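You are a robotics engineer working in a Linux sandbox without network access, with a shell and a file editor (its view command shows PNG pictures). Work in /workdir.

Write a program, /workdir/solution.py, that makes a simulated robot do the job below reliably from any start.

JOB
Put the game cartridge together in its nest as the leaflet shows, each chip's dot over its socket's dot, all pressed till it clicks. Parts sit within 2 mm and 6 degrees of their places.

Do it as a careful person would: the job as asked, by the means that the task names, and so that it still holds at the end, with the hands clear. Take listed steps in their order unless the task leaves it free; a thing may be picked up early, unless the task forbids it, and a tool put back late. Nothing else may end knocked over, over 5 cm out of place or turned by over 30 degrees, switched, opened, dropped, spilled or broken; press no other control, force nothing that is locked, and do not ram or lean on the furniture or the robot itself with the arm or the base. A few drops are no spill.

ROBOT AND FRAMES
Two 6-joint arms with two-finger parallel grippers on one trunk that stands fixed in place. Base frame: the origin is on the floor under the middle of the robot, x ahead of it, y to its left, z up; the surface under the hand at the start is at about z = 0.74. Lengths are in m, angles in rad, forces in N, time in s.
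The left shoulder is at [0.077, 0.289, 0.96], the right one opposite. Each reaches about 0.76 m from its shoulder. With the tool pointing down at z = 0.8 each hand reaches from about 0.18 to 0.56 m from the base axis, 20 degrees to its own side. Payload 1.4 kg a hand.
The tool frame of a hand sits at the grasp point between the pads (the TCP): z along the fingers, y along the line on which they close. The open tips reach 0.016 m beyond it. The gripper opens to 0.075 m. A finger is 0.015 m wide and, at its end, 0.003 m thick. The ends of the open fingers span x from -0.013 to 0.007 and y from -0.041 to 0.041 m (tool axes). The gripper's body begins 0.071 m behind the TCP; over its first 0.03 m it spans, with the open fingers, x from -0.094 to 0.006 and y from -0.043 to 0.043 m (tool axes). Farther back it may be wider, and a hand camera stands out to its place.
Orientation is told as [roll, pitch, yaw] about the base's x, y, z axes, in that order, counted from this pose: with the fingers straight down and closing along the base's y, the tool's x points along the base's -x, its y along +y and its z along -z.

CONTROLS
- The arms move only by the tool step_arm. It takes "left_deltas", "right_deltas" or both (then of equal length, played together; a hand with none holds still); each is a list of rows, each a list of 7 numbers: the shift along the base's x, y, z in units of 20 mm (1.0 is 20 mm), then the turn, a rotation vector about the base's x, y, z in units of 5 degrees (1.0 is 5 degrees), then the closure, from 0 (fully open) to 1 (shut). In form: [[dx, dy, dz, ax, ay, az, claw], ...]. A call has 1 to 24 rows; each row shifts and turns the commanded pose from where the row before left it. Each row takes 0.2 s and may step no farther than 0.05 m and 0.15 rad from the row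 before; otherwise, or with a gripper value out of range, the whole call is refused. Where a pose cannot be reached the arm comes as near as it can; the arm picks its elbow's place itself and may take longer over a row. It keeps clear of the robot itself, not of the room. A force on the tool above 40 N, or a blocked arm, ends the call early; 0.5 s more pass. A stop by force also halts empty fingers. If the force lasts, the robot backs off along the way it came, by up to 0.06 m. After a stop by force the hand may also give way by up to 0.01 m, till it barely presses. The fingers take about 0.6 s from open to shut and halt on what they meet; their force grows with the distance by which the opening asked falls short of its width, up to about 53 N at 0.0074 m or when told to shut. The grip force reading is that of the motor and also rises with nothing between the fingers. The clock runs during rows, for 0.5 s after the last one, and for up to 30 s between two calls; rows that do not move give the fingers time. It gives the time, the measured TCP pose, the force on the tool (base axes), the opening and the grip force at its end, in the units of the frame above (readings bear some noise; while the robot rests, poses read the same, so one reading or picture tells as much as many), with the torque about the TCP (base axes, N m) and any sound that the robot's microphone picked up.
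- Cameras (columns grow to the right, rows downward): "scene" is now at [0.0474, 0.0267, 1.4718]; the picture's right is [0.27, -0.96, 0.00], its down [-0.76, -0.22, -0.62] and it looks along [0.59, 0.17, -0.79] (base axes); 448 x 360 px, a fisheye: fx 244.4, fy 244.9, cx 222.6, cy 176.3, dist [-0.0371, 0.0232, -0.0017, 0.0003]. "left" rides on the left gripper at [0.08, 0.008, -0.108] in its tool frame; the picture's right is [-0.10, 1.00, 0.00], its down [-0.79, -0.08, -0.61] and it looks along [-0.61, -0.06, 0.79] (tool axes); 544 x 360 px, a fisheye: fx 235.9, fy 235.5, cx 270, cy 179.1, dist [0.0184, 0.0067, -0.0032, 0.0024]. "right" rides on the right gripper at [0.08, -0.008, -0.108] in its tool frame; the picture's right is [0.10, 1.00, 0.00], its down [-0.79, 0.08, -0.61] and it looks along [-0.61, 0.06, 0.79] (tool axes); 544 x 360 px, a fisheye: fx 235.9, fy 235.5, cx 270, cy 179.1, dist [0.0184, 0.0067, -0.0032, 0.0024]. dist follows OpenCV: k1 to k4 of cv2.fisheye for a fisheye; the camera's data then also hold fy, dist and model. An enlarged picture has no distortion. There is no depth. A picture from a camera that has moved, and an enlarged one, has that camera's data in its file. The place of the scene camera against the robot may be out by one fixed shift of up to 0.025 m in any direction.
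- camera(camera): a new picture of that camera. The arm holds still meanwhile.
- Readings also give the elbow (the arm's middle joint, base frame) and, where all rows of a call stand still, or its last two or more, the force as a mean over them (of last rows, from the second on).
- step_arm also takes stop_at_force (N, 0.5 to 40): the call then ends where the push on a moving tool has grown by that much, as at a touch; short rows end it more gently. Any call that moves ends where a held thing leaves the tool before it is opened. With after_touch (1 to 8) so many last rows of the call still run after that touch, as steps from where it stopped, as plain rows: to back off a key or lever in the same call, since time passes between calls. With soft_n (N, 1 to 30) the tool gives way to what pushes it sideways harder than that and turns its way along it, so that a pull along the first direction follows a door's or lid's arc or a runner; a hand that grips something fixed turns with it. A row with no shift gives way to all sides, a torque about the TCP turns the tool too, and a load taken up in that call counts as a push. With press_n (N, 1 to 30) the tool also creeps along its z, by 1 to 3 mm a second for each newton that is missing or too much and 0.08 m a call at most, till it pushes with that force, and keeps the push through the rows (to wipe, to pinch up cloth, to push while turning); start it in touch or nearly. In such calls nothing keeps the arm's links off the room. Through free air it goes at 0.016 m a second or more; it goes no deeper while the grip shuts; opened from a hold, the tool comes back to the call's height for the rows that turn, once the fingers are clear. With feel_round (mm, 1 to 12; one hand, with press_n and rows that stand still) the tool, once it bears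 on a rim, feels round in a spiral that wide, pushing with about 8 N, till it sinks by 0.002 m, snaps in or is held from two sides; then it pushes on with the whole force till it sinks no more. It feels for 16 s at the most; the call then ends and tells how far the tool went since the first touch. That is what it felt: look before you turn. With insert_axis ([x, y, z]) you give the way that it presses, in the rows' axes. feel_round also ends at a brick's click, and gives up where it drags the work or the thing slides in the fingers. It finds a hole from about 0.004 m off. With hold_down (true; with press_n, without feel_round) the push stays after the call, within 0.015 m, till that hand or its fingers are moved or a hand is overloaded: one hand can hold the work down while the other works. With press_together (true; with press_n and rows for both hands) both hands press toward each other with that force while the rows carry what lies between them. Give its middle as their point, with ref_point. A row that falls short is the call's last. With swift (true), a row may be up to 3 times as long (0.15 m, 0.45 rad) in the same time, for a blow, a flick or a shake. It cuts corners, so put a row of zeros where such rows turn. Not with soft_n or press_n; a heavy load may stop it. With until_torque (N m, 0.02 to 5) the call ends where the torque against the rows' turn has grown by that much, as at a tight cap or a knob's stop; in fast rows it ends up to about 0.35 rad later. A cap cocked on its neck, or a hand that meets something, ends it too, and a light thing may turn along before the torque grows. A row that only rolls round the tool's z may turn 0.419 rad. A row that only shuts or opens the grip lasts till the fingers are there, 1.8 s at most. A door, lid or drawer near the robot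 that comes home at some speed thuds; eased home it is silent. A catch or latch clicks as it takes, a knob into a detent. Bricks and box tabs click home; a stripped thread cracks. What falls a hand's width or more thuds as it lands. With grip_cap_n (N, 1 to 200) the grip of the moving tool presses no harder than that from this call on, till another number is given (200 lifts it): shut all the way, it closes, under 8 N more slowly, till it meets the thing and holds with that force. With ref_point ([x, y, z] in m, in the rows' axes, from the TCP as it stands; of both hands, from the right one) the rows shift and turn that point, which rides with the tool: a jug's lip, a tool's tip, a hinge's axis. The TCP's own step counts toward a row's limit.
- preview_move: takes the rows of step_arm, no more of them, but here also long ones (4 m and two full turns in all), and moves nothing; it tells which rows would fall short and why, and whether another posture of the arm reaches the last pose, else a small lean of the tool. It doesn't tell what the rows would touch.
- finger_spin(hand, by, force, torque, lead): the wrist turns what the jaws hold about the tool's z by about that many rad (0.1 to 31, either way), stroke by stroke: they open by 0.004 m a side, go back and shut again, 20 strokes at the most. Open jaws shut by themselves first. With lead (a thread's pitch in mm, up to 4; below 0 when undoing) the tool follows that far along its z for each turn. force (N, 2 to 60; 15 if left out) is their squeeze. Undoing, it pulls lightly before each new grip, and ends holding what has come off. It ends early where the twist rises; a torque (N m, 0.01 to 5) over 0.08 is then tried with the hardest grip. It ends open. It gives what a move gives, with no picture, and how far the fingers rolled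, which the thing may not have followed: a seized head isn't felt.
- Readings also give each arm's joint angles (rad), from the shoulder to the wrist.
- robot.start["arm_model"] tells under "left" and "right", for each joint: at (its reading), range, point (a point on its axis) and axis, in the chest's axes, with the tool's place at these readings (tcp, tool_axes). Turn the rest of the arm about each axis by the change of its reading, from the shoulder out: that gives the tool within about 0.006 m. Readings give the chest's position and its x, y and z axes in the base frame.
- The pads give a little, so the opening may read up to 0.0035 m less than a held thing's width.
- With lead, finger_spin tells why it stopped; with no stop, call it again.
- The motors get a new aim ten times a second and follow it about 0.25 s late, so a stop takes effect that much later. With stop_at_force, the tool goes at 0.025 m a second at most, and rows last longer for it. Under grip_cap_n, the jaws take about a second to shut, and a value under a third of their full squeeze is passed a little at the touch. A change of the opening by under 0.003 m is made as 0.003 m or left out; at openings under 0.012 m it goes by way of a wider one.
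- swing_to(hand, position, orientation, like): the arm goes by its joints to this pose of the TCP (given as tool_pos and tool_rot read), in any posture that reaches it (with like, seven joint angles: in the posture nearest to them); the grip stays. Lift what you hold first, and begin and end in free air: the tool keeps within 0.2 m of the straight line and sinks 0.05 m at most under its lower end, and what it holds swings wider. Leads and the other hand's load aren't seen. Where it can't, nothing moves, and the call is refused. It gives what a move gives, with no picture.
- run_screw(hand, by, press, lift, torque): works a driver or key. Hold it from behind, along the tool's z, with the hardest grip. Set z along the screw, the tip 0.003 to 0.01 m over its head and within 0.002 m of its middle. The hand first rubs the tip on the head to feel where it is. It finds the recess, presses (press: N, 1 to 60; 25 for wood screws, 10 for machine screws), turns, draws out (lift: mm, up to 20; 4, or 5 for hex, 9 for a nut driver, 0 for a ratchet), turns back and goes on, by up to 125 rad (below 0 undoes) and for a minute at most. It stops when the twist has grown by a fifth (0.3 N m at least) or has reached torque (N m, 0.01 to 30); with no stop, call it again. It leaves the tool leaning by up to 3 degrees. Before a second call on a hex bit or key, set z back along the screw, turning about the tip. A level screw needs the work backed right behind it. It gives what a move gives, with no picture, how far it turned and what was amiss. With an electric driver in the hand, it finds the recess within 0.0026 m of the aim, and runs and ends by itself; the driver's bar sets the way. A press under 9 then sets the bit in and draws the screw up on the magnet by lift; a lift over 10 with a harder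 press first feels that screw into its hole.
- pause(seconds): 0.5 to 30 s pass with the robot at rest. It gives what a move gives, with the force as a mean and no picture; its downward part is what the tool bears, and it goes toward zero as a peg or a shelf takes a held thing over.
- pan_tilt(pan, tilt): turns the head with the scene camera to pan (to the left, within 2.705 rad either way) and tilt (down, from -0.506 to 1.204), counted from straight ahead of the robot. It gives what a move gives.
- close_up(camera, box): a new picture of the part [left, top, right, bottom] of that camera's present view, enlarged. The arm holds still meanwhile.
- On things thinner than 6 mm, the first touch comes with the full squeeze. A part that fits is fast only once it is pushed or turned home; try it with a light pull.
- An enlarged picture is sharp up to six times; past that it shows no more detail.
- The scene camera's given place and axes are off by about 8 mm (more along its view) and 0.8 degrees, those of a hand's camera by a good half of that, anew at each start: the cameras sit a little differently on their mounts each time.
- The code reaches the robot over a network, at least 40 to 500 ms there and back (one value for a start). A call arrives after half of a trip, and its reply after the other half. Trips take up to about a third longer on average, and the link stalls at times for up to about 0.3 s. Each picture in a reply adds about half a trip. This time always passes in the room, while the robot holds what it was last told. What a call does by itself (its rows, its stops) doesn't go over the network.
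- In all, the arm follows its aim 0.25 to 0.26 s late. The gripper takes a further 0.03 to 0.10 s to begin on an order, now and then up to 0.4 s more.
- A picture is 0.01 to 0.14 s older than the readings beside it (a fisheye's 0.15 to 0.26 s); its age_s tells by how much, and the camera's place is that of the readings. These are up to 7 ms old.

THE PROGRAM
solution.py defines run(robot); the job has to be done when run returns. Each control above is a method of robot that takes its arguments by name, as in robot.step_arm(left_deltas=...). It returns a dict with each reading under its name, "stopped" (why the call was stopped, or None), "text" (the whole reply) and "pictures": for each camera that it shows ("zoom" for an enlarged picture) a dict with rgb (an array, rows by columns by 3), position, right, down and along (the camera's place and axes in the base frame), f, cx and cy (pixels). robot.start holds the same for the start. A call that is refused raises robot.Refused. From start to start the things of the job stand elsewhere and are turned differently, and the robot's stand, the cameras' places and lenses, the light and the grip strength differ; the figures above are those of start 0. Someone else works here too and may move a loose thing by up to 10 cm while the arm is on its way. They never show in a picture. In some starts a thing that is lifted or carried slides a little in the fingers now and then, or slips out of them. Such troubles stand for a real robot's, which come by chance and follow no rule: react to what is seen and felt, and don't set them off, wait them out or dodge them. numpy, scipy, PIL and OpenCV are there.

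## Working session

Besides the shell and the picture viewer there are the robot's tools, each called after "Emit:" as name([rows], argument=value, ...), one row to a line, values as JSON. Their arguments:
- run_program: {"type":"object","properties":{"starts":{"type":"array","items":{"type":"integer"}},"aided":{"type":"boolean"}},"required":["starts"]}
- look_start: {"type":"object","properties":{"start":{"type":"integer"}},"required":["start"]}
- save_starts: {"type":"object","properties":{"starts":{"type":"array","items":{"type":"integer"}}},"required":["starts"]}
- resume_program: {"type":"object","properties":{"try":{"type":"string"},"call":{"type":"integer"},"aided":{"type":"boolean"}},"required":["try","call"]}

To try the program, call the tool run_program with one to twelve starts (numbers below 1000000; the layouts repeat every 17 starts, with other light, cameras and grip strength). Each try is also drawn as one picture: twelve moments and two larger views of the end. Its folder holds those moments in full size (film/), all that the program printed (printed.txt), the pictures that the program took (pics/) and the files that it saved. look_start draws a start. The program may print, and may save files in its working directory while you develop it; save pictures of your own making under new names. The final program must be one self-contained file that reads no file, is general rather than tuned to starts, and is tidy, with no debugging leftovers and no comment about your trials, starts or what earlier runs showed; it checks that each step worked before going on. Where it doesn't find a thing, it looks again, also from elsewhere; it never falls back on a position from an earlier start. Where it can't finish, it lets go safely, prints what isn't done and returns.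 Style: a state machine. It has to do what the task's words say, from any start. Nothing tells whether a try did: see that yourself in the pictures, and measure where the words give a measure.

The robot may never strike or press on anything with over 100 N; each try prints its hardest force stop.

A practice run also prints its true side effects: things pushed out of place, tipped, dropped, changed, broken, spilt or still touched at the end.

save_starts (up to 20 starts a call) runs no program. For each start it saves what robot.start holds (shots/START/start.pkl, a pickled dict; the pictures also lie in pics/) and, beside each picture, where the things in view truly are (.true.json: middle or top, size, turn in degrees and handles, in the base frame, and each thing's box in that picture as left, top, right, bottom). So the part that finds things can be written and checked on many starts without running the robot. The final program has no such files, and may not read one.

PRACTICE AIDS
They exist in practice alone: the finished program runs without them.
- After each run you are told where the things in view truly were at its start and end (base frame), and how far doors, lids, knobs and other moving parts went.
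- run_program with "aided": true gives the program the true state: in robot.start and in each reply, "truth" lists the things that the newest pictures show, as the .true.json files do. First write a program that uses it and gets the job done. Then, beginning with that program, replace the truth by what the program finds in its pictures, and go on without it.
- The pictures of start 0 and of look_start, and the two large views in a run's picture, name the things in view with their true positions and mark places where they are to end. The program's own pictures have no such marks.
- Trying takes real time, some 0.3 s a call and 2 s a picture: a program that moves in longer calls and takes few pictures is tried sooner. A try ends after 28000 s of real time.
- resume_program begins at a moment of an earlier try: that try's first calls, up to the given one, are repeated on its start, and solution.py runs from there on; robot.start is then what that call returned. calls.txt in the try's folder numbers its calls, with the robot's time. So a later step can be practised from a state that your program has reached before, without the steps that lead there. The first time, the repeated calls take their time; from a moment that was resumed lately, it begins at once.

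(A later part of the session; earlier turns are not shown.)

```bash
cd /workdir && wc -l src/*.py && cat src/h_job.py
```

```text
   83 src/a_geometry.py
  217 src/b_shapes.py
  176 src/c_vision.py
  307 src/d_arm.py
  372 src/e_bench.py
  207 src/f_plan.py
  314 src/g_skills.py
  222 src/h_job.py
 1898 total
# ---------------------------------------------------------------- the job

SETBACKS_PER_PART = 14
LANDINGS = (0, 0), (0, 0), (0.7, 0), (-0.7, 0), (0, 0)


class Job:
    """The state machine: each state does one step, checks it and returns the next state."""

    def __init__(self, robot):
        self.robot = robot
        self.bench = Bench(robot)
        self.planner = Planner(self.bench)
        self.hands = Hands(self.bench, self.planner)
        self.part = None
        self.grip = self.place = self.to_seat = None
        self.setbacks = self.presses = self.rechecks = 0
        self.looked_from, self.candidates = [], []

    def run(self):
        state = self.survey
        while state:
            note("STATE", state.__name__, self.part and self.part.name)
            try:
                state = state()
            except (Trouble, self.robot.Refused, np.linalg.LinAlgError) as trouble:
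                state = self.recover(trouble, state)

    def survey(self):
        """Finds the tray, and the front shell, which may lie anywhere on it."""
        for arm in self.bench.arms:
            self.hands.park(arm)
        if not any(self.bench.find_tray(pan) for pan in (0.0, 0.3, -0.3)):
            raise Trouble("the tray is not in sight")
        shell = self.bench.parts[-1]
        for place in self.bench.search_tray(shell)[:1]:
            shell.pose, shell.likely_at = place, place[:3, 3]
        return self.calibrate

    def calibrate(self):
        """Each hand measures its camera's mount and looks at the nest."""
        for arm in self.bench.arms[::-1]:
            yaws = []
            while arm.camera is None or not self.bench.look(arm, WIDE_BOX).registered:
                if len(yaws) == 3:
                    raise Trouble(f"the {arm.side} hand's camera can't be matched to the tray")
                frame = self.planner.viewpoint((0, 0, 10), 90, [arm], yaws)[1]
                yaws.append(yaw_of(frame))
                self.hands.travel(arm, frame, FULL_OPENING)
                self.bench.calibrate(arm)
        return self.next_part

    def next_part(self):
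        """Takes the next part of the leaflet. If one has popped out again, all are pressed once more."""
        parts = self.bench.parts
        fitted = [part for part in parts if part.clicked]
        if self.bench.snaps - self.bench.pops < len(fitted) and all(part.seated for part in fitted):
            self.rechecks += 1
            for part in parts[-1:] if parts[-1].clicked else fitted:
                part.seated = False
        self.part = next((part for part in parts if not part.seated), None)
        self.setbacks = self.presses = 0
        self.looked_from, self.candidates, self.planner.failed_poses = [], [], []
        return self.locate if self.part and self.rechecks < 3 else self.withdraw

    def locate(self):
        """Looks closely where the part is likely to be."""
        part, bench = self.part, self.bench
        if part.likely_at is None:
            return self.search
        part.measured = False
        arm, frame = self.planner.viewpoint(part.likely_at, 70, self.hands.arms, self.looked_from)
        self.looked_from.append(yaw_of(frame))
        self.hands.travel(arm, frame, FULL_OPENING)
        view = self.hands.sight(arm, WIDE_BOX)
        if not part.is_large:
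            view = bench.look(arm)
        bench.mask_others(view, part)
        for reach in 12, 55:
            place = bench.find_near(view, part, part.likely_at, reach)
            if place is not None:
                part.pose, part.likely_at = place, place[:3, 3]
                self.looked_from, self.candidates = [], []
                near_seat = np.hypot(*gap(place, bench.seat_of(part))[:2]) < 5
                if near_seat and self.presses < 2 and bench.lies_in_seat(view, part):
                    return self.press
                return self.plan
        if len(self.looked_from) % 2 == 0:
            part.likely_at = None
        raise Trouble("it is not where it was expected")

    def search(self):
        """Looks over the whole tray with the head's camera."""
        self.part.pose = None
        if not self.candidates:
            if self.hands.active:
                self.hands.park(self.hands.active)
            self.candidates = self.bench.search_tray(self.part)[:2]
        if not self.candidates:
            raise Trouble("it is nowhere on the tray")
        self.part.likely_at, self.looked_from = self.candidates.pop(0)[:3, 3], []
        return self.locate

    def plan(self):
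        """Chooses the arm and the grip, and whether the part must be put down on its way."""
        part = self.part
        seat = raised(self.bench.seat_of(part), part.catch)
        self.grip, turned, self.place, self.to_seat = self.planner.route(part, seat, grip_on(part))
        if self.to_seat:
            self.place = raised(self.place, -part.catch)
        note("route", self.grip.arm.side, self.grip.width, yaw_of(turned @ self.grip.tips), np.degrees(np.arcsin(-self.grip.tips[2, 0])), self.to_seat, self.place[:3, 3], yaw_of(self.place @ self.grip.tips))
        if part.hand:
            return self.carry
        part.pose, part.measured = turned, True
        return self.pick

    def pick(self):
        self.hands.pick(self.part, self.grip)
        return self.carry

    def carry(self):
        part = self.part
        self.hands.travel(part.hand, raised(self.place, 25) @ inverse(part.in_hand))
        self.hands.watch(part)
        return self.insert if self.to_seat else self.set_down

    def set_down(self):
        """Puts the part down, so that it can be taken with another grip."""
        self.hands.set_down(self.part, self.place)
        self.hands.release(self.part)
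        return self.locate

    def insert(self):
        part, hands = self.part, self.hands
        hands.go(part.hand, raised(self.place, part.rim + 12) @ inverse(part.in_hand), 60)
        for attempt, aside in enumerate(LANDINGS):
            if attempt:
                hands.go(part.hand, raised(part.hand.tips, 12), 40)
            if hands.let_down(part, self.place, aside):
                break
        hands.release(part)
        self.presses = 0
        return self.inspect

    def inspect(self):
        """Measures how the part lies in its seat. All but the board must have clicked."""
        part, bench = self.part, self.bench
        part.measured = False
        view = self.hands.sight(self.hands.active)
        bench.follow_cartridge(view)
        if not bench.lies_in_seat(view, part):
            raise Trouble("it is not in its seat")
        seat = bench.seat_of(part)
        if part.clicked:
            part.pose = seat
        elif part is bench.parts[0] and part.pose[2, 3] < seat[2, 3] + 1:
            part.pose = level(*part.pose[:2, 3], seat[2, 3], yaw_of(part.pose))
        elif self.presses < 2:
            ray = view.camera[:3, 3] - part.top
            steep, low = ray[2] > np.hypot(*ray[:2]), part.pose[2, 3] < seat[2, 3] + part.catch + 0.5
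            return self.press if steep and low else self.look_again
        else:
            raise Trouble("it does not go home")
        part.measured = part.seated = True
        return self.next_part

    def look_again(self):
        """A part on its seat's rim can look as if it were inside, but not from two sides."""
        hands = self.hands
        arm, frame = self.planner.viewpoint(self.part.top, 35, hands.arms, [yaw_of(hands.active.tips)])
        hands.travel(arm, frame, FULL_OPENING)
        if not self.bench.lies_in_seat(hands.sight(arm), self.part):
            raise Trouble("it is not in its seat")
        return self.press

    def press(self):
        self.presses += 1
        self.hands.press(self.part, self.bench.seat_of(self.part))
        return self.inspect

    def recover(self, trouble, failed_state):
        """Decides how to go on after a step has failed."""
        note("TROUBLE", trouble)
        part = self.part
        self.setbacks += 1
        self.planner.failed_poses.append((self.hands.active, self.hands.goal))
        if part and part.hand and not self.hands.holds(part):
            part.likely_at = part.hand.tips[:3, 3] * (1, 1, 0)
            part.hand = part.pose = None
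        if self.setbacks <= SETBACKS_PER_PART:
            if part and part.hand:
                return self.put_away if failed_state in (self.plan, self.put_away) else self.plan
            return self.locate if part else self.survey
        if self.setbacks == SETBACKS_PER_PART + 1:
            print(f"Giving up on {'the ' + part.name if part else 'the job'}: {trouble}.")
            return self.put_away if part and part.hand else self.withdraw
        return self.withdraw if self.setbacks == SETBACKS_PER_PART + 2 else self.report

    def put_away(self):
        """Lays down a part that can't be fitted as it is held, with the hand as it was when it took it."""
        part, grip = self.part, self.hands.grasp.grip
        part.in_hand = inverse(grip.tips)
        place = self.planner.resting_place(part, grip)
        self.hands.travel(part.hand, raised(place, 25) @ grip.tips)
        self.hands.set_down(part, place)
        self.hands.release(part)
        return self.locate if self.setbacks <= SETBACKS_PER_PART else self.withdraw

    def withdraw(self):
        if self.part and self.part.hand:
            self.hands.release(self.part)
        if self.hands.active:
            self.hands.park(self.hands.active)
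        return self.report

    def report(self):
        missing = [part.name for part in self.bench.parts if not part.seated]
        print("Not in place: " + ", ".join(missing) + "." if missing else "The cartridge is together.")


def run(robot):
    Job(robot).run()
```

```bash
cd /workdir && cat src/g_skills.py
```

```text
# ---------------------------------------------------------------- handling the parts

GRIP_FORCE = 30
PRESS_FORCES = 8, 16, 22, 27, 32
HOVER = 3.5
LEAST_MATCH = 0.35


def level_axes(frame):
    return rotation((0, 0, yaw_of(frame) * DEG))


def tolerance(frame, across, along, height, tilt_deg, yaw_deg):
    """Scales a pose's error so that 1 is just good enough; x and y are the frame's, made level."""
    limits = np.array([across, along, height, tilt_deg * DEG, tilt_deg * DEG, yaw_deg * DEG])
    return np.kron(np.eye(2), level_axes(frame).T) / limits[:, None]


def squeezed(in_hand):
    """A part's pose in the hand once the pads have centred it and turned its sides square to them."""
    side = np.abs(in_hand[1, :2]).argmax()
    normal = in_hand[:3, side] * np.sign(in_hand[1, side])
    return twist(np.r_[0, -in_hand[1, 3], 0, np.cross(normal, (0, 1, 0))], in_hand[:3, 3]) @ in_hand


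class Grasp:
    """How the held part was taken, how it lay in the hand when last measured, and how well its picture matched."""

    def __init__(self, grip, in_hand, opening, quality):
        self.grip, self.in_hand, self.opening, self.quality = grip, in_hand, opening, quality


class Hands:
    """What a hand does with a part. One hand works at a time, and the other waits aside."""

    def __init__(self, bench, planner):
        self.bench, self.planner = bench, planner
        self.active = None
        self.grasp = self.goal = None

    @property
    def arms(self):
        return sorted(self.bench.arms, key=lambda arm: arm is not self.active)

    # Getting about

    def within_reach(self, arm, frame, most, bend=0.7):
        """The pose, drawn toward the shoulder as far as it takes to keep the elbow bent, at most by so much."""
        inward = (carry(arm.footing(), arm.chain.pivots[0]) - frame[:3, 3]) * (1, 1, 0)
        goals = [pose(shift * inward / np.linalg.norm(inward)) @ frame for shift in np.linspace(0, most, 5)]
        angles, reached = arm.solve(goals)
        return goals[(np.minimum(angles[:, 2], bend) * reached).argmax()]

    def rise(self, arm, height=TRAVEL_HEIGHT, bend=0.7):
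        short = height - arm.tips[2, 3]
        way = max(short, 12)
        return short < 4 or arm.move(self.within_reach(arm, raised(arm.tips, way), way, bend), speed=80)

    def park(self, arm):
        """Takes a hand away from the tray. Tells whether it got there."""
        aside = hand_pose((270, 400 if arm.side == "left" else -400, 930), 0, 0)
        for height in 75, 90, 60:
            self.rise(arm, height, 0.9)
            if arm.move(arm.footing() @ aside, speed=200):
                self.active = None if self.active is arm else self.active
                return True
        return False

    def go(self, arm, goal, speed):
        if not arm.move(goal, speed):
            raise Trouble("the arm did not get there")

    def travel(self, arm, goal, opening=None):
        """To a pose over the tray, above all that stands on it, with the other arm out of the way."""
        if self.active not in (None, arm) and not self.park(self.active):
            raise Trouble("the other arm is in the way")
        self.active, self.goal = arm, goal
        if not (self.rise(arm) and self.rise(arm)):
            raise Trouble("the hand did not rise")
        if opening is not None:
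            arm.closure = 1 - min(opening, FULL_OPENING) / FULL_OPENING
        self.go(arm, self.within_reach(arm, raised(goal, max(0, TRAVEL_HEIGHT - goal[2, 3])), 24), 150)

    def sight(self, arm, box=NEAR_BOX):
        view = self.bench.look(arm, box)
        if not view.registered:
            raise Trouble("the hand's camera shows nothing known")
        return view

    def steer(self, arm, observe, limits, tries):
        """Looks and corrects till the hand is where observe() wants it, or no step would help.

        Returns the scaled error.
        """
        for attempt in range(tries + 1):
            wanted = gap(observe(), arm.tips)
            error = np.linalg.norm(limits @ wanted)
            step, left_over = arm.best_step(wanted, limits)
            note("steer", wanted * U, left_over, error)
            if error < 1 + 0.07 * attempt or attempt == tries or (attempt and left_over > 0.85 * error):
                return error
            if not arm.nudge(step):
                raise Trouble("the arm was stopped")

    def line_up(self, arm, observe, limits, good_enough):
        """Comes down to the pose that observe() gives, anew from above if it ends too far off."""
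        for approach in range(3):
            if approach:
                self.go(arm, raised(observe(), 10), 40)
            self.go(arm, raised(observe(), 1), 40)
            if self.steer(arm, observe, limits, 7) < good_enough + 0.5 * approach:
                return
        raise Trouble("the hand does not line up")

    def land(self, arm, observe, limits, depth):
        """Lines the hand up on the shoulder's arc through the pose that observe() gives, and sinks past it."""
        slant = arm.slant()
        limits = limits.copy()
        limits[[0, 1, 3, 4, 5], 2] -= limits[[0, 1, 3, 4, 5]] @ slant
        goal = None

        def hover():
            nonlocal goal
            goal = observe()
            return twist(HOVER * slant, goal[:3, 3]) @ goal

        self.line_up(arm, hover, limits, 1.9)
        arm.sink(arm.tips[2, 3] - goal[2, 3] + depth)

    # Taking a part

    def pick(self, part, grip):
        arm, bench, located = grip.arm, self.bench, part.pose

        def observe(height):
            part.pose = located
            if bench.refit(self.sight(arm, WIDE_BOX), part) < LEAST_MATCH:
                raise Trouble("it is not where it was")
            return raised(part.pose @ grip.tips, height)

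        room = self.planner.room(part.pose @ grip.tips, grip.width, part)
        along, aside, clear = 1.3 if part.is_round else 1.8, max(0.6, 0.15 * room), part.grip_depth + 4.5
        self.travel(arm, raised(part.pose @ grip.tips, 25), grip.width + room)
        self.line_up(arm, lambda: observe(clear), tolerance(part.pose @ grip.tips, 2, aside, 3, 2.5, 3), 2)
        self.go(arm, part.pose @ grip.tips, 20)
        if self.steer(arm, lambda: observe(0), tolerance(arm.tips, along, aside, part.grip_play, 2.5, 3), 10) > 2:
            raise Trouble("the fingers do not get round it")
        if not self.close_on(part, grip):
            part.hand = None
            arm.set_opening(grip.width + room)
            raise Trouble("the fingers did not take it well")
        self.go(arm, raised(arm.tips, 14), 40)
        self.watch(part)

    def close_on(self, part, grip):
        """Shuts the fingers and measures how the part lies in them. Tells whether the grip is good."""
        arm, before, resting = grip.arm, grip.arm.tips, part.pose
        arm.emptied = part.measured = part.clicked = False
        arm.set_opening(0, grip_cap_n=GRIP_FORCE)
        note("closed", arm.opening, gap(before, resting @ grip.tips) * U, gap(arm.tips, before) * U)
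        if not -2.4 < arm.opening - grip.width < 0.3:
            return False

        # The hand may give way as it shuts, with the part or without it, and may turn it or not.
        way = gap(arm.tips, before)[:3]
        part.taken_from = resting
        part.hand, part.in_hand = arm, squeezed(inverse(arm.tips) @ pose(way / 2) @ resting)
        turn = gap(arm.tips @ part.in_hand, resting)[3:]
        doubt = spread((0.55, 0.3, 0.3), (0.5, 0.6, 1), level_axes(arm.tips))
        slide = way - arm.tips[:3, 1] * (way @ arm.tips[:3, 1])
        doubt[:3, :3] += np.outer(slide, slide) / 4
        doubt[3:, 3:] += np.outer(turn, turn) / 2
        view = self.bench.look(arm)
        edges = self.bench.edges_of(view, part.shape, part.pose)
        turns = [twist(np.r_[0, 0, 0, 0, 0, yaw * DEG], part.top) for yaw in range(-4, 5, 2)]
        fit = self.take_best(part, view.fit(edges, part.top, doubt, reaches=(10, 7, 5, 4, 3, 2, 2)),
                             [view.fit(edges, part.top, doubt, guess) for guess in view.search(edges, turns, 5, 0.4)])
        self.grasp = Grasp(grip, part.in_hand, arm.opening, fit.quality)
        note("grasp", fit.quality, gap(arm.tips, part.pose @ grip.tips) * U, gap(part.pose, resting) * U)
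        off = gap(arm.tips, part.pose @ grip.tips)
        return fit.quality > LEAST_MATCH and np.hypot(*off[:2]) < 3.2 and abs(off[2]) < part.grip_play + 1.1

    def take_best(self, part, expected, others):
        """Corrects the held part's pose by the expected fit, unless another is clearly better."""
        fit = max([expected] + [other for other in others if other.matched > 1.2 * expected.matched],
                  key=lambda fit: fit.matched * (1 - 0.25 * np.linalg.norm(rotation_vector(fit.motion[:3, :3]))))
        if fit.quality > LEAST_MATCH:
            part.pose = fit.motion @ part.pose
            part.in_hand = inverse(part.hand.tips) @ part.pose
        return fit

    def find_in_hand(self, view, part):
        """Measures the held part's pose, also if it has slid. Tells how well it matches."""
        tips = part.hand.tips
        edges = self.bench.edges_of(view, part.shape, part.pose)
        fit, others = view.fit(edges, part.top, spread((0.15, 0.1, 0.15), (0.3, 0.6, 0.3), tips[:3, :3])), []
        sliding = spread((0.7, 0.1, 4), (0.5, 3, 3), level_axes(tips))
        if fit.quality < 0.8 * self.grasp.quality:
            # Light alone can shift one edge. If the part has sunk, all its edges have gone up the picture.
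            others = [view.fit(edges, part.top, sliding, pose((0, 0, z))) for z in (0, -1.5, -3, -4.5)]
            others = [other for other in others if other.matched and (
                view.project(edges.points) - view.project(carry(other.motion, edges.points)))[:, 1].min() > 1.5]
        if max(other.quality for other in [fit] + others) < (0.42 if part.is_plain else 0.8) * self.grasp.quality:
            turns = [angle * DEG * tips[:3, 1] for angle in range(-32, 33, 8)]
            turns += [angle * DEG * tips[:3, 2] for angle in (-12, -8, -4, 4, 8, 12)]
            guesses = [twist(np.r_[0, 0, z, turn], tips[:3, 3]) for z in (-3, 0) for turn in turns]
            others += [view.fit(edges, part.top, sliding, guess) for guess in view.search(edges, guesses, 10, 0.6, 4)]
        note("SLID?", fit.quality, [round(o.quality, 2) for o in others], self.grasp.quality) if others else 0
        return self.take_best(part, fit, others).quality

    def holds(self, part):
        return part.hand is not None and not part.hand.emptied and part.hand.opening > self.grasp.opening - 2.5

    def watch(self, part):
        """Looks at the part in the hand, and at what lies beyond it."""
        arm, grasp = part.hand, self.grasp
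        if not self.holds(part):
            raise Trouble("it slipped out of the fingers")
        part.in_hand = grasp.in_hand
        view = self.bench.look(arm)
        quality = self.find_in_hand(view, part)
        slide = gap(part.in_hand, grasp.in_hand)
        note("watch", quality, slide * U)
        grasp.quality = max(quality, 0.95 * grasp.quality)
        extent = np.linalg.norm(slide[:3]) + np.linalg.norm(slide[3:]) * part.size[0] / 2
        if extent > 1:
            note("SLID", slide * U)
            grasp.in_hand = part.in_hand
        if extent > 3:
            raise Trouble("it slid in the fingers")
        return view

    # Putting it down

    def let_down(self, part, seat, aside):
        """Lines the part up over its seat and lowers it. Tells whether it got inside the rim."""
        def observe():
            if not self.watch(part).registered:
                raise Trouble("the hand's camera shows nothing known")
            return pose(level_axes(arm.tips) @ (*aside, part.rim - 0.4)) @ seat @ inverse(part.in_hand)

        arm, snaps = part.hand, self.bench.snaps
        self.land(arm, observe, tolerance(seat, 0.45, 0.45, 2.5, 2, 8 if part.is_round else 26 / part.radius), 5)
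        if self.bench.snaps == snaps:
            observe()
            if part.pressed_in_hand and np.hypot(*gap(part.pose, seat)[:2]) < 1.6:
                note("before", gap(part.pose, seat) * U)
                if not self.bear_down(arm, PRESS_FORCES[:-1]):
                    observe()
        part.clicked = self.bench.snaps > snaps
        if part.clicked:
            return True

        # The picture tells the part's distance only roughly: it may lie elsewhere on its line of sight.
        offset, ray = gap(part.pose, seat)[:3], part.top - (arm.tips @ arm.camera)[:3, 3]
        to_catch, to_rim = ((height - offset[2]) * ray / ray[2]
                            for height in (np.clip(offset[2], 0.3, part.catch), part.rim))
        against_inside = to_catch[2] ** 2 + (np.hypot(*(offset + to_catch)[:2]) / 0.7) ** 2
        against_rim = to_rim[2] ** 2 + (max(0, 1 - np.hypot(*(offset + to_rim)[:2])) / 0.4) ** 2 + 2
        note("landed", gap(part.pose, seat) * U, against_inside, against_rim)
        if against_inside < min(against_rim, 9):
            return True
        if not part.is_large and abs(to_rim[2]) < 4:
            self.grasp.in_hand = inverse(arm.tips) @ pose(0.6 * to_rim) @ part.pose
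        return False

    def set_down(self, part, place):
        arm = part.hand
        for height in 14, 5:
            self.bench.look(arm, WIDE_BOX)
            self.go(arm, raised(place, height) @ inverse(part.in_hand), 50)
        self.bench.look(arm, WIDE_BOX)
        arm.move(raised(place, -4) @ inverse(part.in_hand), speed=20, free=False)
        arm.push(3)
        registered = self.bench.look(arm, WIDE_BOX).registered
        note("set", gap(part.pose, place) * U)
        if registered and part.pose[2, 3] > place[2, 3] + 6:
            raise Trouble("something lies where it was to be put down")

    def release(self, part):
        arm = part.hand
        self.bench.carry_along(arm)
        width = self.grasp.opening + 0.8
        arm.push(0)
        arm.set_opening(max(width + self.planner.room(raised(arm.tips, 0.7), width, part, 0.3), 12.5))
        note("let go", arm.opening - width)
        part.hand, part.likely_at = None, part.pose[:3, 3]
        arm.move(raised(arm.tips, 16), speed=50)

    def bear_down(self, arm, forces):
        """Presses harder and harder till something clicks. Tells whether it did."""
        snaps = arm.snaps
        for force in forces:
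            if not arm.push(force) or arm.snaps > snaps:
                break
        note("bore", force, arm.reading[arm.side + "_wrist_force"])
        arm.push(0)
        return arm.snaps > snaps

    def press(self, part, seat):
        """Presses on a part with shut fingers."""
        arm, goal = self.planner.pressing_pose(part, seat, self.arms)

        def observe():
            self.sight(arm)
            return raised(goal, part.catch)

        self.travel(arm, raised(goal, 15), 0)
        snaps = arm.snaps
        self.land(arm, observe, tolerance(goal, *np.clip(part.size[:1] / 8, 0.9, 2).repeat(2), 2.5, 3, 6), 3)
        part.clicked |= arm.snaps > snaps or self.bear_down(arm, PRESS_FORCES)
        arm.move(raised(arm.tips, 16), speed=50)
```

```bash
cd /workdir && cat src/d_arm.py
```

```text
# ---------------------------------------------------------------- the arms

JOINTS = [0, 1, 3, 4, 5, 6]
WRIST = np.arange(6) >= 3
TCP_TO_TIPS = pose((0, 0, 16))
FULL_OPENING = 75.0
ROW_SHIFT, ROW_TURN, ROWS_PER_CALL = 45.0, 0.14, 24


class Chain:
    """An arm's kinematics in the robot's base frame, for many postures at once."""

    def __init__(self, start, side):
        model, chest = start["arm_model"][side], np.array(start["chest position"])
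        self.zero = np.array(model["at"])[JOINTS]
        self.pivots = 1000 * (np.array(model["point"])[JOINTS] + chest)
        axes = np.array(model["axis"])[JOINTS]
        self.axes = axes / np.linalg.norm(axes, axis=1)[:, None]
        left, _, right = np.linalg.svd(np.array(model["tool_axes"]).T)
        self.tips = pose(1000 * (np.array(model["tcp"]) + chest), left @ right) @ TCP_TO_TIPS
        self.low, self.high = np.array(model["range"])[JOINTS].T + [[0.03], [-0.03]]
        self.low[2] = 0.36  # keeps the elbow bent
        self.high[0] = 1.12  # keeps the elbow off the trunk

    def forward(self, angles):
        """The fingertips' poses and their Jacobians."""
        angles = np.asarray(angles)
        frame = np.broadcast_to(np.eye(4), angles.shape[:-1] + (4, 4))
        axes, pivots = [], []
        for k, (axis, pivot) in enumerate(zip(self.axes, self.pivots)):
            axes.append(frame[..., :3, :3] @ axis)
            pivots.append(frame[..., :3, :3] @ pivot + frame[..., :3, 3])
            spin = np.zeros((4, 4))
            spin[:3, :3], spin[:3, 3] = np.cross(np.eye(3), axis), np.cross(pivot, axis)
            angle = (angles[..., k] - self.zero[k])[..., None, None]
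            frame = frame @ (np.eye(4) + np.sin(angle) * spin + (1 - np.cos(angle)) * spin @ spin)
        frame = frame @ self.tips
        axes, pivots = np.stack(axes, -2), np.stack(pivots, -2)
        columns = np.concatenate([np.cross(axes, frame[..., None, :3, 3] - pivots), axes], -1)
        return frame, np.swapaxes(columns, -1, -2)

    def first_guess(self, goals):
        def bearing(vectors):
            return np.arctan2(vectors[..., 1], vectors[..., 0])

        def wrapped(angle):
            return (angle + np.pi) % (2 * np.pi) - np.pi

        upright = np.array([0, 0.7, 1.4, 0.9, np.pi / 2, 0])
        frame, jacobian = self.forward(upright)
        swing = wrapped(bearing(goals[:, :3, 3] - self.pivots[0]) - bearing(frame[:3, 3] - self.pivots[0]))
        roll = wrapped(bearing(goals[:, :3, 1]) - bearing(frame[:3, 1]) - swing)
        angles = np.tile(upright, (len(goals), 1))
        angles[:, 0], angles[:, 5] = swing * jacobian[5, 0], roll * jacobian[5, 5]
        return angles

    def solve(self, goals, offsets, angles=None):
        """Joint readings for the goals, given the joints' offsets, and whether each is reached."""
        angles = self.first_guess(goals) if angles is None else angles
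        scale = np.array([1, 1, 1, 200, 200, 200])
        for _ in range(25):
            frames, jacobians = self.forward(angles + offsets)
            turn = np.cross(frames[:, :3, :3], goals[:, :3, :3], axis=1).sum(2) / 2
            errors = np.c_[goals[:, :3, 3] - frames[:, :3, 3], turn] * scale
            if np.abs(errors).max() < 0.01:
                break
            transposed = np.swapaxes(jacobians, 1, 2) * scale
            normal = transposed @ np.swapaxes(transposed, 1, 2) + 20 * np.eye(6)
            steps = np.linalg.solve(normal, transposed @ errors[..., None])[..., 0]
            steps /= np.maximum(1, np.abs(steps).max(1, keepdims=True) / 0.4)
            angles = np.clip(angles + steps, self.low, self.high)
        return angles, np.abs(errors).max(1) < 0.5


def by_sense(table, way):
    return np.where(way > 0, table[1], table[0])


class Arm:
    """One arm: where its fingertips truly are, and how to move its soft, sticky joints.

    A Kalman filter holds the errors of the six joint readings and of the base's place
    on the tray (x, y, z, yaw); every picture of known things corrects them.
    """

    # Per joint; where there are two rows, the first is for turning backward.
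    USUAL_LAG = np.array([[-7, -26, -11, -14, -11, -11], [7, 17, 9, 7, 11, 10]]) / 1000
    BREAKAWAY = np.array([[0, -15, 0, 0, 0, 0], [0, 5, 0, 0, 0, 0]]) / 1000
    LEAST_STEP = np.array([[4, 25, 7, 7, 4.5, 6], [4, 13, 7, 7, 4.5, 6]]) / 1000
    STEP_SCATTER = np.array([[1.5, 7, 3.5, 3, 2, 2], [1.5, 3.5, 3.5, 3, 2, 2]]) / 1000
    LAG_SCATTER = np.array([3, 6, 6, 5, 3, 3]) / 1000
    STIFFNESS = np.array([80, 80, 80, 40, 10, 10]) * 1000

    def __init__(self, robot, side):
        self.robot, self.side, self.chain = robot, side, Chain(robot.start, side)
        self.read(robot.start)
        self.aim, self.aim_doubt = self.angles, spread(3, 0.7)
        self.closure = 0.0
        self.lag = self.USUAL_LAG.copy()
        self.base = pose((0, 0, -MAT_HEIGHT))
        self.errors = np.zeros(10)
        self.doubt = np.diag(np.r_[0.015, 0.02, 0.02, 0.04, 0.04, 0.04, 20, 20, 8, 0.02] ** 2)
        self.seen_at = self.angles
        self.camera = None
        self.emptied = False
        self.snaps = self.pops = 0

    def read(self, reading):
        """The tool's pose is read more finely than the joints, so it refines their angles."""
        roll, pitch, yaw = np.diag(reading[self.side + "_tool_rot"])
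        tool = pose(1000 * np.array(reading[self.side + "_tool_pos"]),
                    rotation(yaw) @ rotation(pitch) @ rotation(roll) @ DOWN)
        coarse = np.array(reading[self.side + "_joint angles"])[JOINTS]
        frame, jacobian = self.chain.forward(coarse)
        self.reading = reading
        self.angles = coarse + np.linalg.lstsq(jacobian, gap(tool @ TCP_TO_TIPS, frame), rcond=1e-4)[0]

    @property
    def opening(self):
        return 1000 * self.reading[self.side + "_gripper_width"]

    def footing(self):
        return pose(self.errors[6:9], rotation((0, 0, self.errors[9]))) @ self.base

    def tips_and_jacobian(self):
        frame, jacobian = self.chain.forward(self.angles + self.errors[:6])
        footing = self.footing()
        return footing @ frame, np.kron(np.eye(2), footing[:3, :3]) @ jacobian

    @property
    def tips(self):
        return self.tips_and_jacobian()[0]

    def solve(self, goals, angles=None):
        return self.chain.solve(inverse(self.footing()) @ np.array(goals), self.errors[:6], angles)

    # The filter

    def sensitivity(self):
        tips, jacobian = self.tips_and_jacobian()
        swing = np.r_[np.cross((0, 0, 1), tips[:3, 3] - self.errors[6:9]), 0, 0, 1]
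        return np.c_[jacobian, np.eye(6)[:, :3], swing]

    def expect(self):
        """The covariance of the fingertips' pose, grown by the way since the last picture."""
        way = np.abs(self.angles - self.seen_at)
        self.seen_at = self.angles
        self.doubt[:6, :6] += np.diag(0.0017 ** 2 + (0.008 * way) ** 2 + (0.005 * np.linalg.norm(way)) ** 2)
        sensitivity = self.sensitivity()
        return sensitivity @ self.doubt @ sensitivity.T

    def correct(self, tips, information):
        sensitivity = self.sensitivity()
        shared = self.doubt @ sensitivity.T
        expected = sensitivity @ shared
        for _ in range(3):
            self.errors += shared @ np.linalg.solve(expected, gap(tips, self.tips))
        self.doubt -= shared @ np.linalg.solve(np.eye(6) + information @ expected, information) @ shared.T
        self.doubt = (self.doubt + self.doubt.T) / 2

    # Motion

    def send(self, rows, **options):
        self.read(self.robot.step_arm(**{self.side + "_deltas": np.array(rows).tolist()}, **options))
        heard = " ".join(line for line in self.reading["text"].splitlines() if line.startswith("heard"))
        self.snaps += heard.count("snap") + heard.count("click")
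        self.pops += heard.count("pop")
        self.emptied |= "left the tool" in (self.reading["stopped"] or "")

    def play(self, aims, rest=1, **options):
        """Leads the joints' aims through the given postures, a row or more for each."""
        rows = []
        for aim in list(aims) + [aims[-1]] * rest:
            for count in itertools.count(1):
                frames = self.chain.forward(np.linspace(self.aim, aim, count + 1))[0] @ inverse(TCP_TO_TIPS)
                steps = np.array([gap(after, before) for before, after in zip(frames, frames[1:])])
                if (np.linalg.norm(steps.reshape(-1, 2, 3), axis=2) < (ROW_SHIFT, ROW_TURN)).all():
                    break
            rows += [np.r_[step[:3] / 20, step[3:] / (5 * DEG), self.closure] for step in steps]
            self.aim = aim
        for first in range(0, len(rows), ROWS_PER_CALL):
            self.send(rows[first:first + ROWS_PER_CALL], **options)
            if self.reading["stopped"] or "out of reach" in self.reading["text"]:
                self.aim, self.aim_doubt, self.lag = self.angles, spread(8, 1.5), self.USUAL_LAG.copy()
                return False
        return True

    def follow(self, postures, free=True):
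        """Takes the joints through the postures, leading each by what friction holds it back.

        A longer way begins with a row that only takes up this slack, so that all joints start together.
        """
        origin = self.angles
        way = np.diff(np.vstack([origin, postures]), axis=0)
        turning = np.abs(way) > 1e-4
        aims = postures + np.where(turning, by_sense(self.lag, way), self.lag.mean(0))
        if len(aims) > 1:
            aims[0] += by_sense(self.BREAKAWAY, way[0]) * (way.sum(0) * np.sign(way[0]) > 0.012)
            aims = np.vstack([aims[0] - way[0], aims])
        done = self.play(aims)
        if done and free:
            self.learn_lag(self.angles - origin, way[-1] * turning[-1], way.sum(0))
        return done

    def learn_aim(self, turned, last_way):
        """The motors' true aim is not told. The joints that turned show it by how far they trail."""
        frame, jacobian = self.chain.forward(self.angles)
        effect = np.linalg.pinv(jacobian)
        effect[:, 3:] = effect[:, 3:] @ frame[:3, :3]
        shared = self.aim_doubt @ effect[turned].T
        gain = shared @ np.linalg.inv(effect[turned] @ shared + np.diag(self.LAG_SCATTER[turned] ** 2))
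        surprise = self.aim - self.angles - by_sense(self.lag, last_way)
        self.aim = self.aim - effect @ gain @ surprise[turned]
        self.aim_doubt += spread(0.05, 0.01) - gain @ shared.T

    def learn_lag(self, moved, last_way, whole_way):
        self.learn_aim((np.abs(moved) > 0.006) & (moved * last_way > 0), last_way)
        for joint in np.flatnonzero(last_way):
            sense = int(last_way[joint] > 0)
            if abs(moved[joint]) > 0.003:
                surprise = np.clip((self.aim - self.angles)[joint] - self.lag[sense, joint], -0.015, 0.015)
                self.lag[:, joint] += 0.1 * surprise
                self.lag[sense, joint] += 0.2 * surprise
            elif abs(whole_way[joint]) > 0.99 * self.LEAST_STEP[sense, joint]:
                self.lag[:, joint] += 0.1 * self.USUAL_LAG[sense, joint]
                self.lag[sense, joint] += 0.2 * self.USUAL_LAG[sense, joint]
        self.lag = np.clip(self.lag, self.USUAL_LAG - 0.018, self.USUAL_LAG + 0.018)

    def way_to(self, goal, end, speed):
        """Postures up to the end: along a straight line, or, for a swing, at its height."""
        start, origin = self.angles, self.tips
        way = gap(goal, origin)
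        count = int(np.ceil(max(1, np.linalg.norm(way[:3]) / (0.2 * speed), 1.25 * np.abs(end - start).max() / ROW_TURN)))
        shares = np.r_[np.arange(1, count), count - 0.25, count][:, None] / count
        postures, line = start + shares * (end - start), origin[:3, 3] + shares * way[:3]
        frames = self.footing() @ self.chain.forward(postures + self.errors[:6])[0]
        frames[:, :3, 3] = line
        straight, reached = self.solve(frames, postures)
        if reached.all() and np.linalg.norm(way[3:]) < 0.3:
            return straight
        lifting = np.array([0, 1, 0, -1, 0, 0])
        for _ in range(3):
            frames, jacobians = self.chain.forward(postures + self.errors[:6])
            short = line[:, 2] - (self.footing() @ frames)[:, 2, 3]
            postures = postures + np.outer(short / (jacobians[:, 2] @ lifting), lifting)
        return np.clip(postures, self.chain.low, self.chain.high)

    def move(self, goal, speed=150, free=True):
        """Tells whether the hand got to the goal. If it is stopped, it goes back the way it came."""
        (end,), (reached,) = self.solve([goal])
        if not reached:
            return False
        postures = np.vstack([self.angles, self.way_to(goal, end, speed)])
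        if self.follow(postures[1:], free):
            return True
        if not self.emptied:
            self.follow(postures[np.abs(postures - self.angles).sum(1).argmin()::-1])
        return False

    def best_step(self, wanted, tolerance):
        """The joints' step that best makes a small shift and turn, and the scaled error that it leaves.

        A sticky joint makes no step below its least one, but for the wrist's, which overshoot and come back.
        """
        weighted, target = tolerance @ self.tips_and_jacobian()[1], tolerance @ wanted
        best_cost, best = np.inf, None
        for chosen in list(itertools.product((False, True), repeat=6))[1:]:
            moving, step = np.array(chosen), np.zeros(6)
            step[moving] = np.linalg.lstsq(weighted[:, moving], target, rcond=None)[0]
            step = np.sign(step) * np.maximum(np.abs(step), by_sense(self.LEAST_STEP, step)) * ~WRIST
            step[moving & WRIST] = np.linalg.lstsq(weighted[:, moving & WRIST], target - weighted @ step, rcond=None)[0]
            scatter = weighted * by_sense(self.STEP_SCATTER, step) * moving
            cost = ((weighted @ step - target) ** 2).sum() + (scatter ** 2).sum()
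            if cost < best_cost:
                best_cost, best = cost, step
        return best, np.linalg.norm(weighted @ best - target)

    def nudge(self, step):
        goal = np.clip(self.angles + step, self.chain.low, self.chain.high)
        least = by_sense(self.LEAST_STEP, step)
        overshoot = (step + 1.5 * np.sign(step) * least) * (np.abs(step) < least)
        if overshoot.any() and not self.follow((self.angles + overshoot)[None]):
            return False
        return self.follow(np.where(step, goal, self.angles)[None])

    def slant(self):
        """How the fingertips shift and turn for each mm that the shoulder alone lifts them."""
        column = self.tips_and_jacobian()[1][:, 1]
        return column / column[2]

    def sink(self, depth):
        """Down by the shoulder alone, which lets no other joint's friction spoil the way."""
        step = np.eye(6)[1] * -depth / self.tips_and_jacobian()[1][2, 1]
        first = self.angles + np.where(step > 0, self.lag[1], self.lag.mean(0))
        return self.play([first + share * step for share in (0.4, 0.6, 0.8, 1)])

    def push(self, force):
        """Bears straight down, by the joints' stiffness, with about this force (N)."""
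        jacobian = self.tips_and_jacobian()[1]
        self.doubt[:6, :6] += np.eye(6) * (0.0001 * force) ** 2
        return self.play([self.angles + self.lag.mean(0) - force * jacobian[2] / self.STIFFNESS], 2)

    def set_opening(self, opening, **options):
        self.closure = float(np.clip(1 - opening / FULL_OPENING, 0, 1))
        self.play([self.aim], **options)
```

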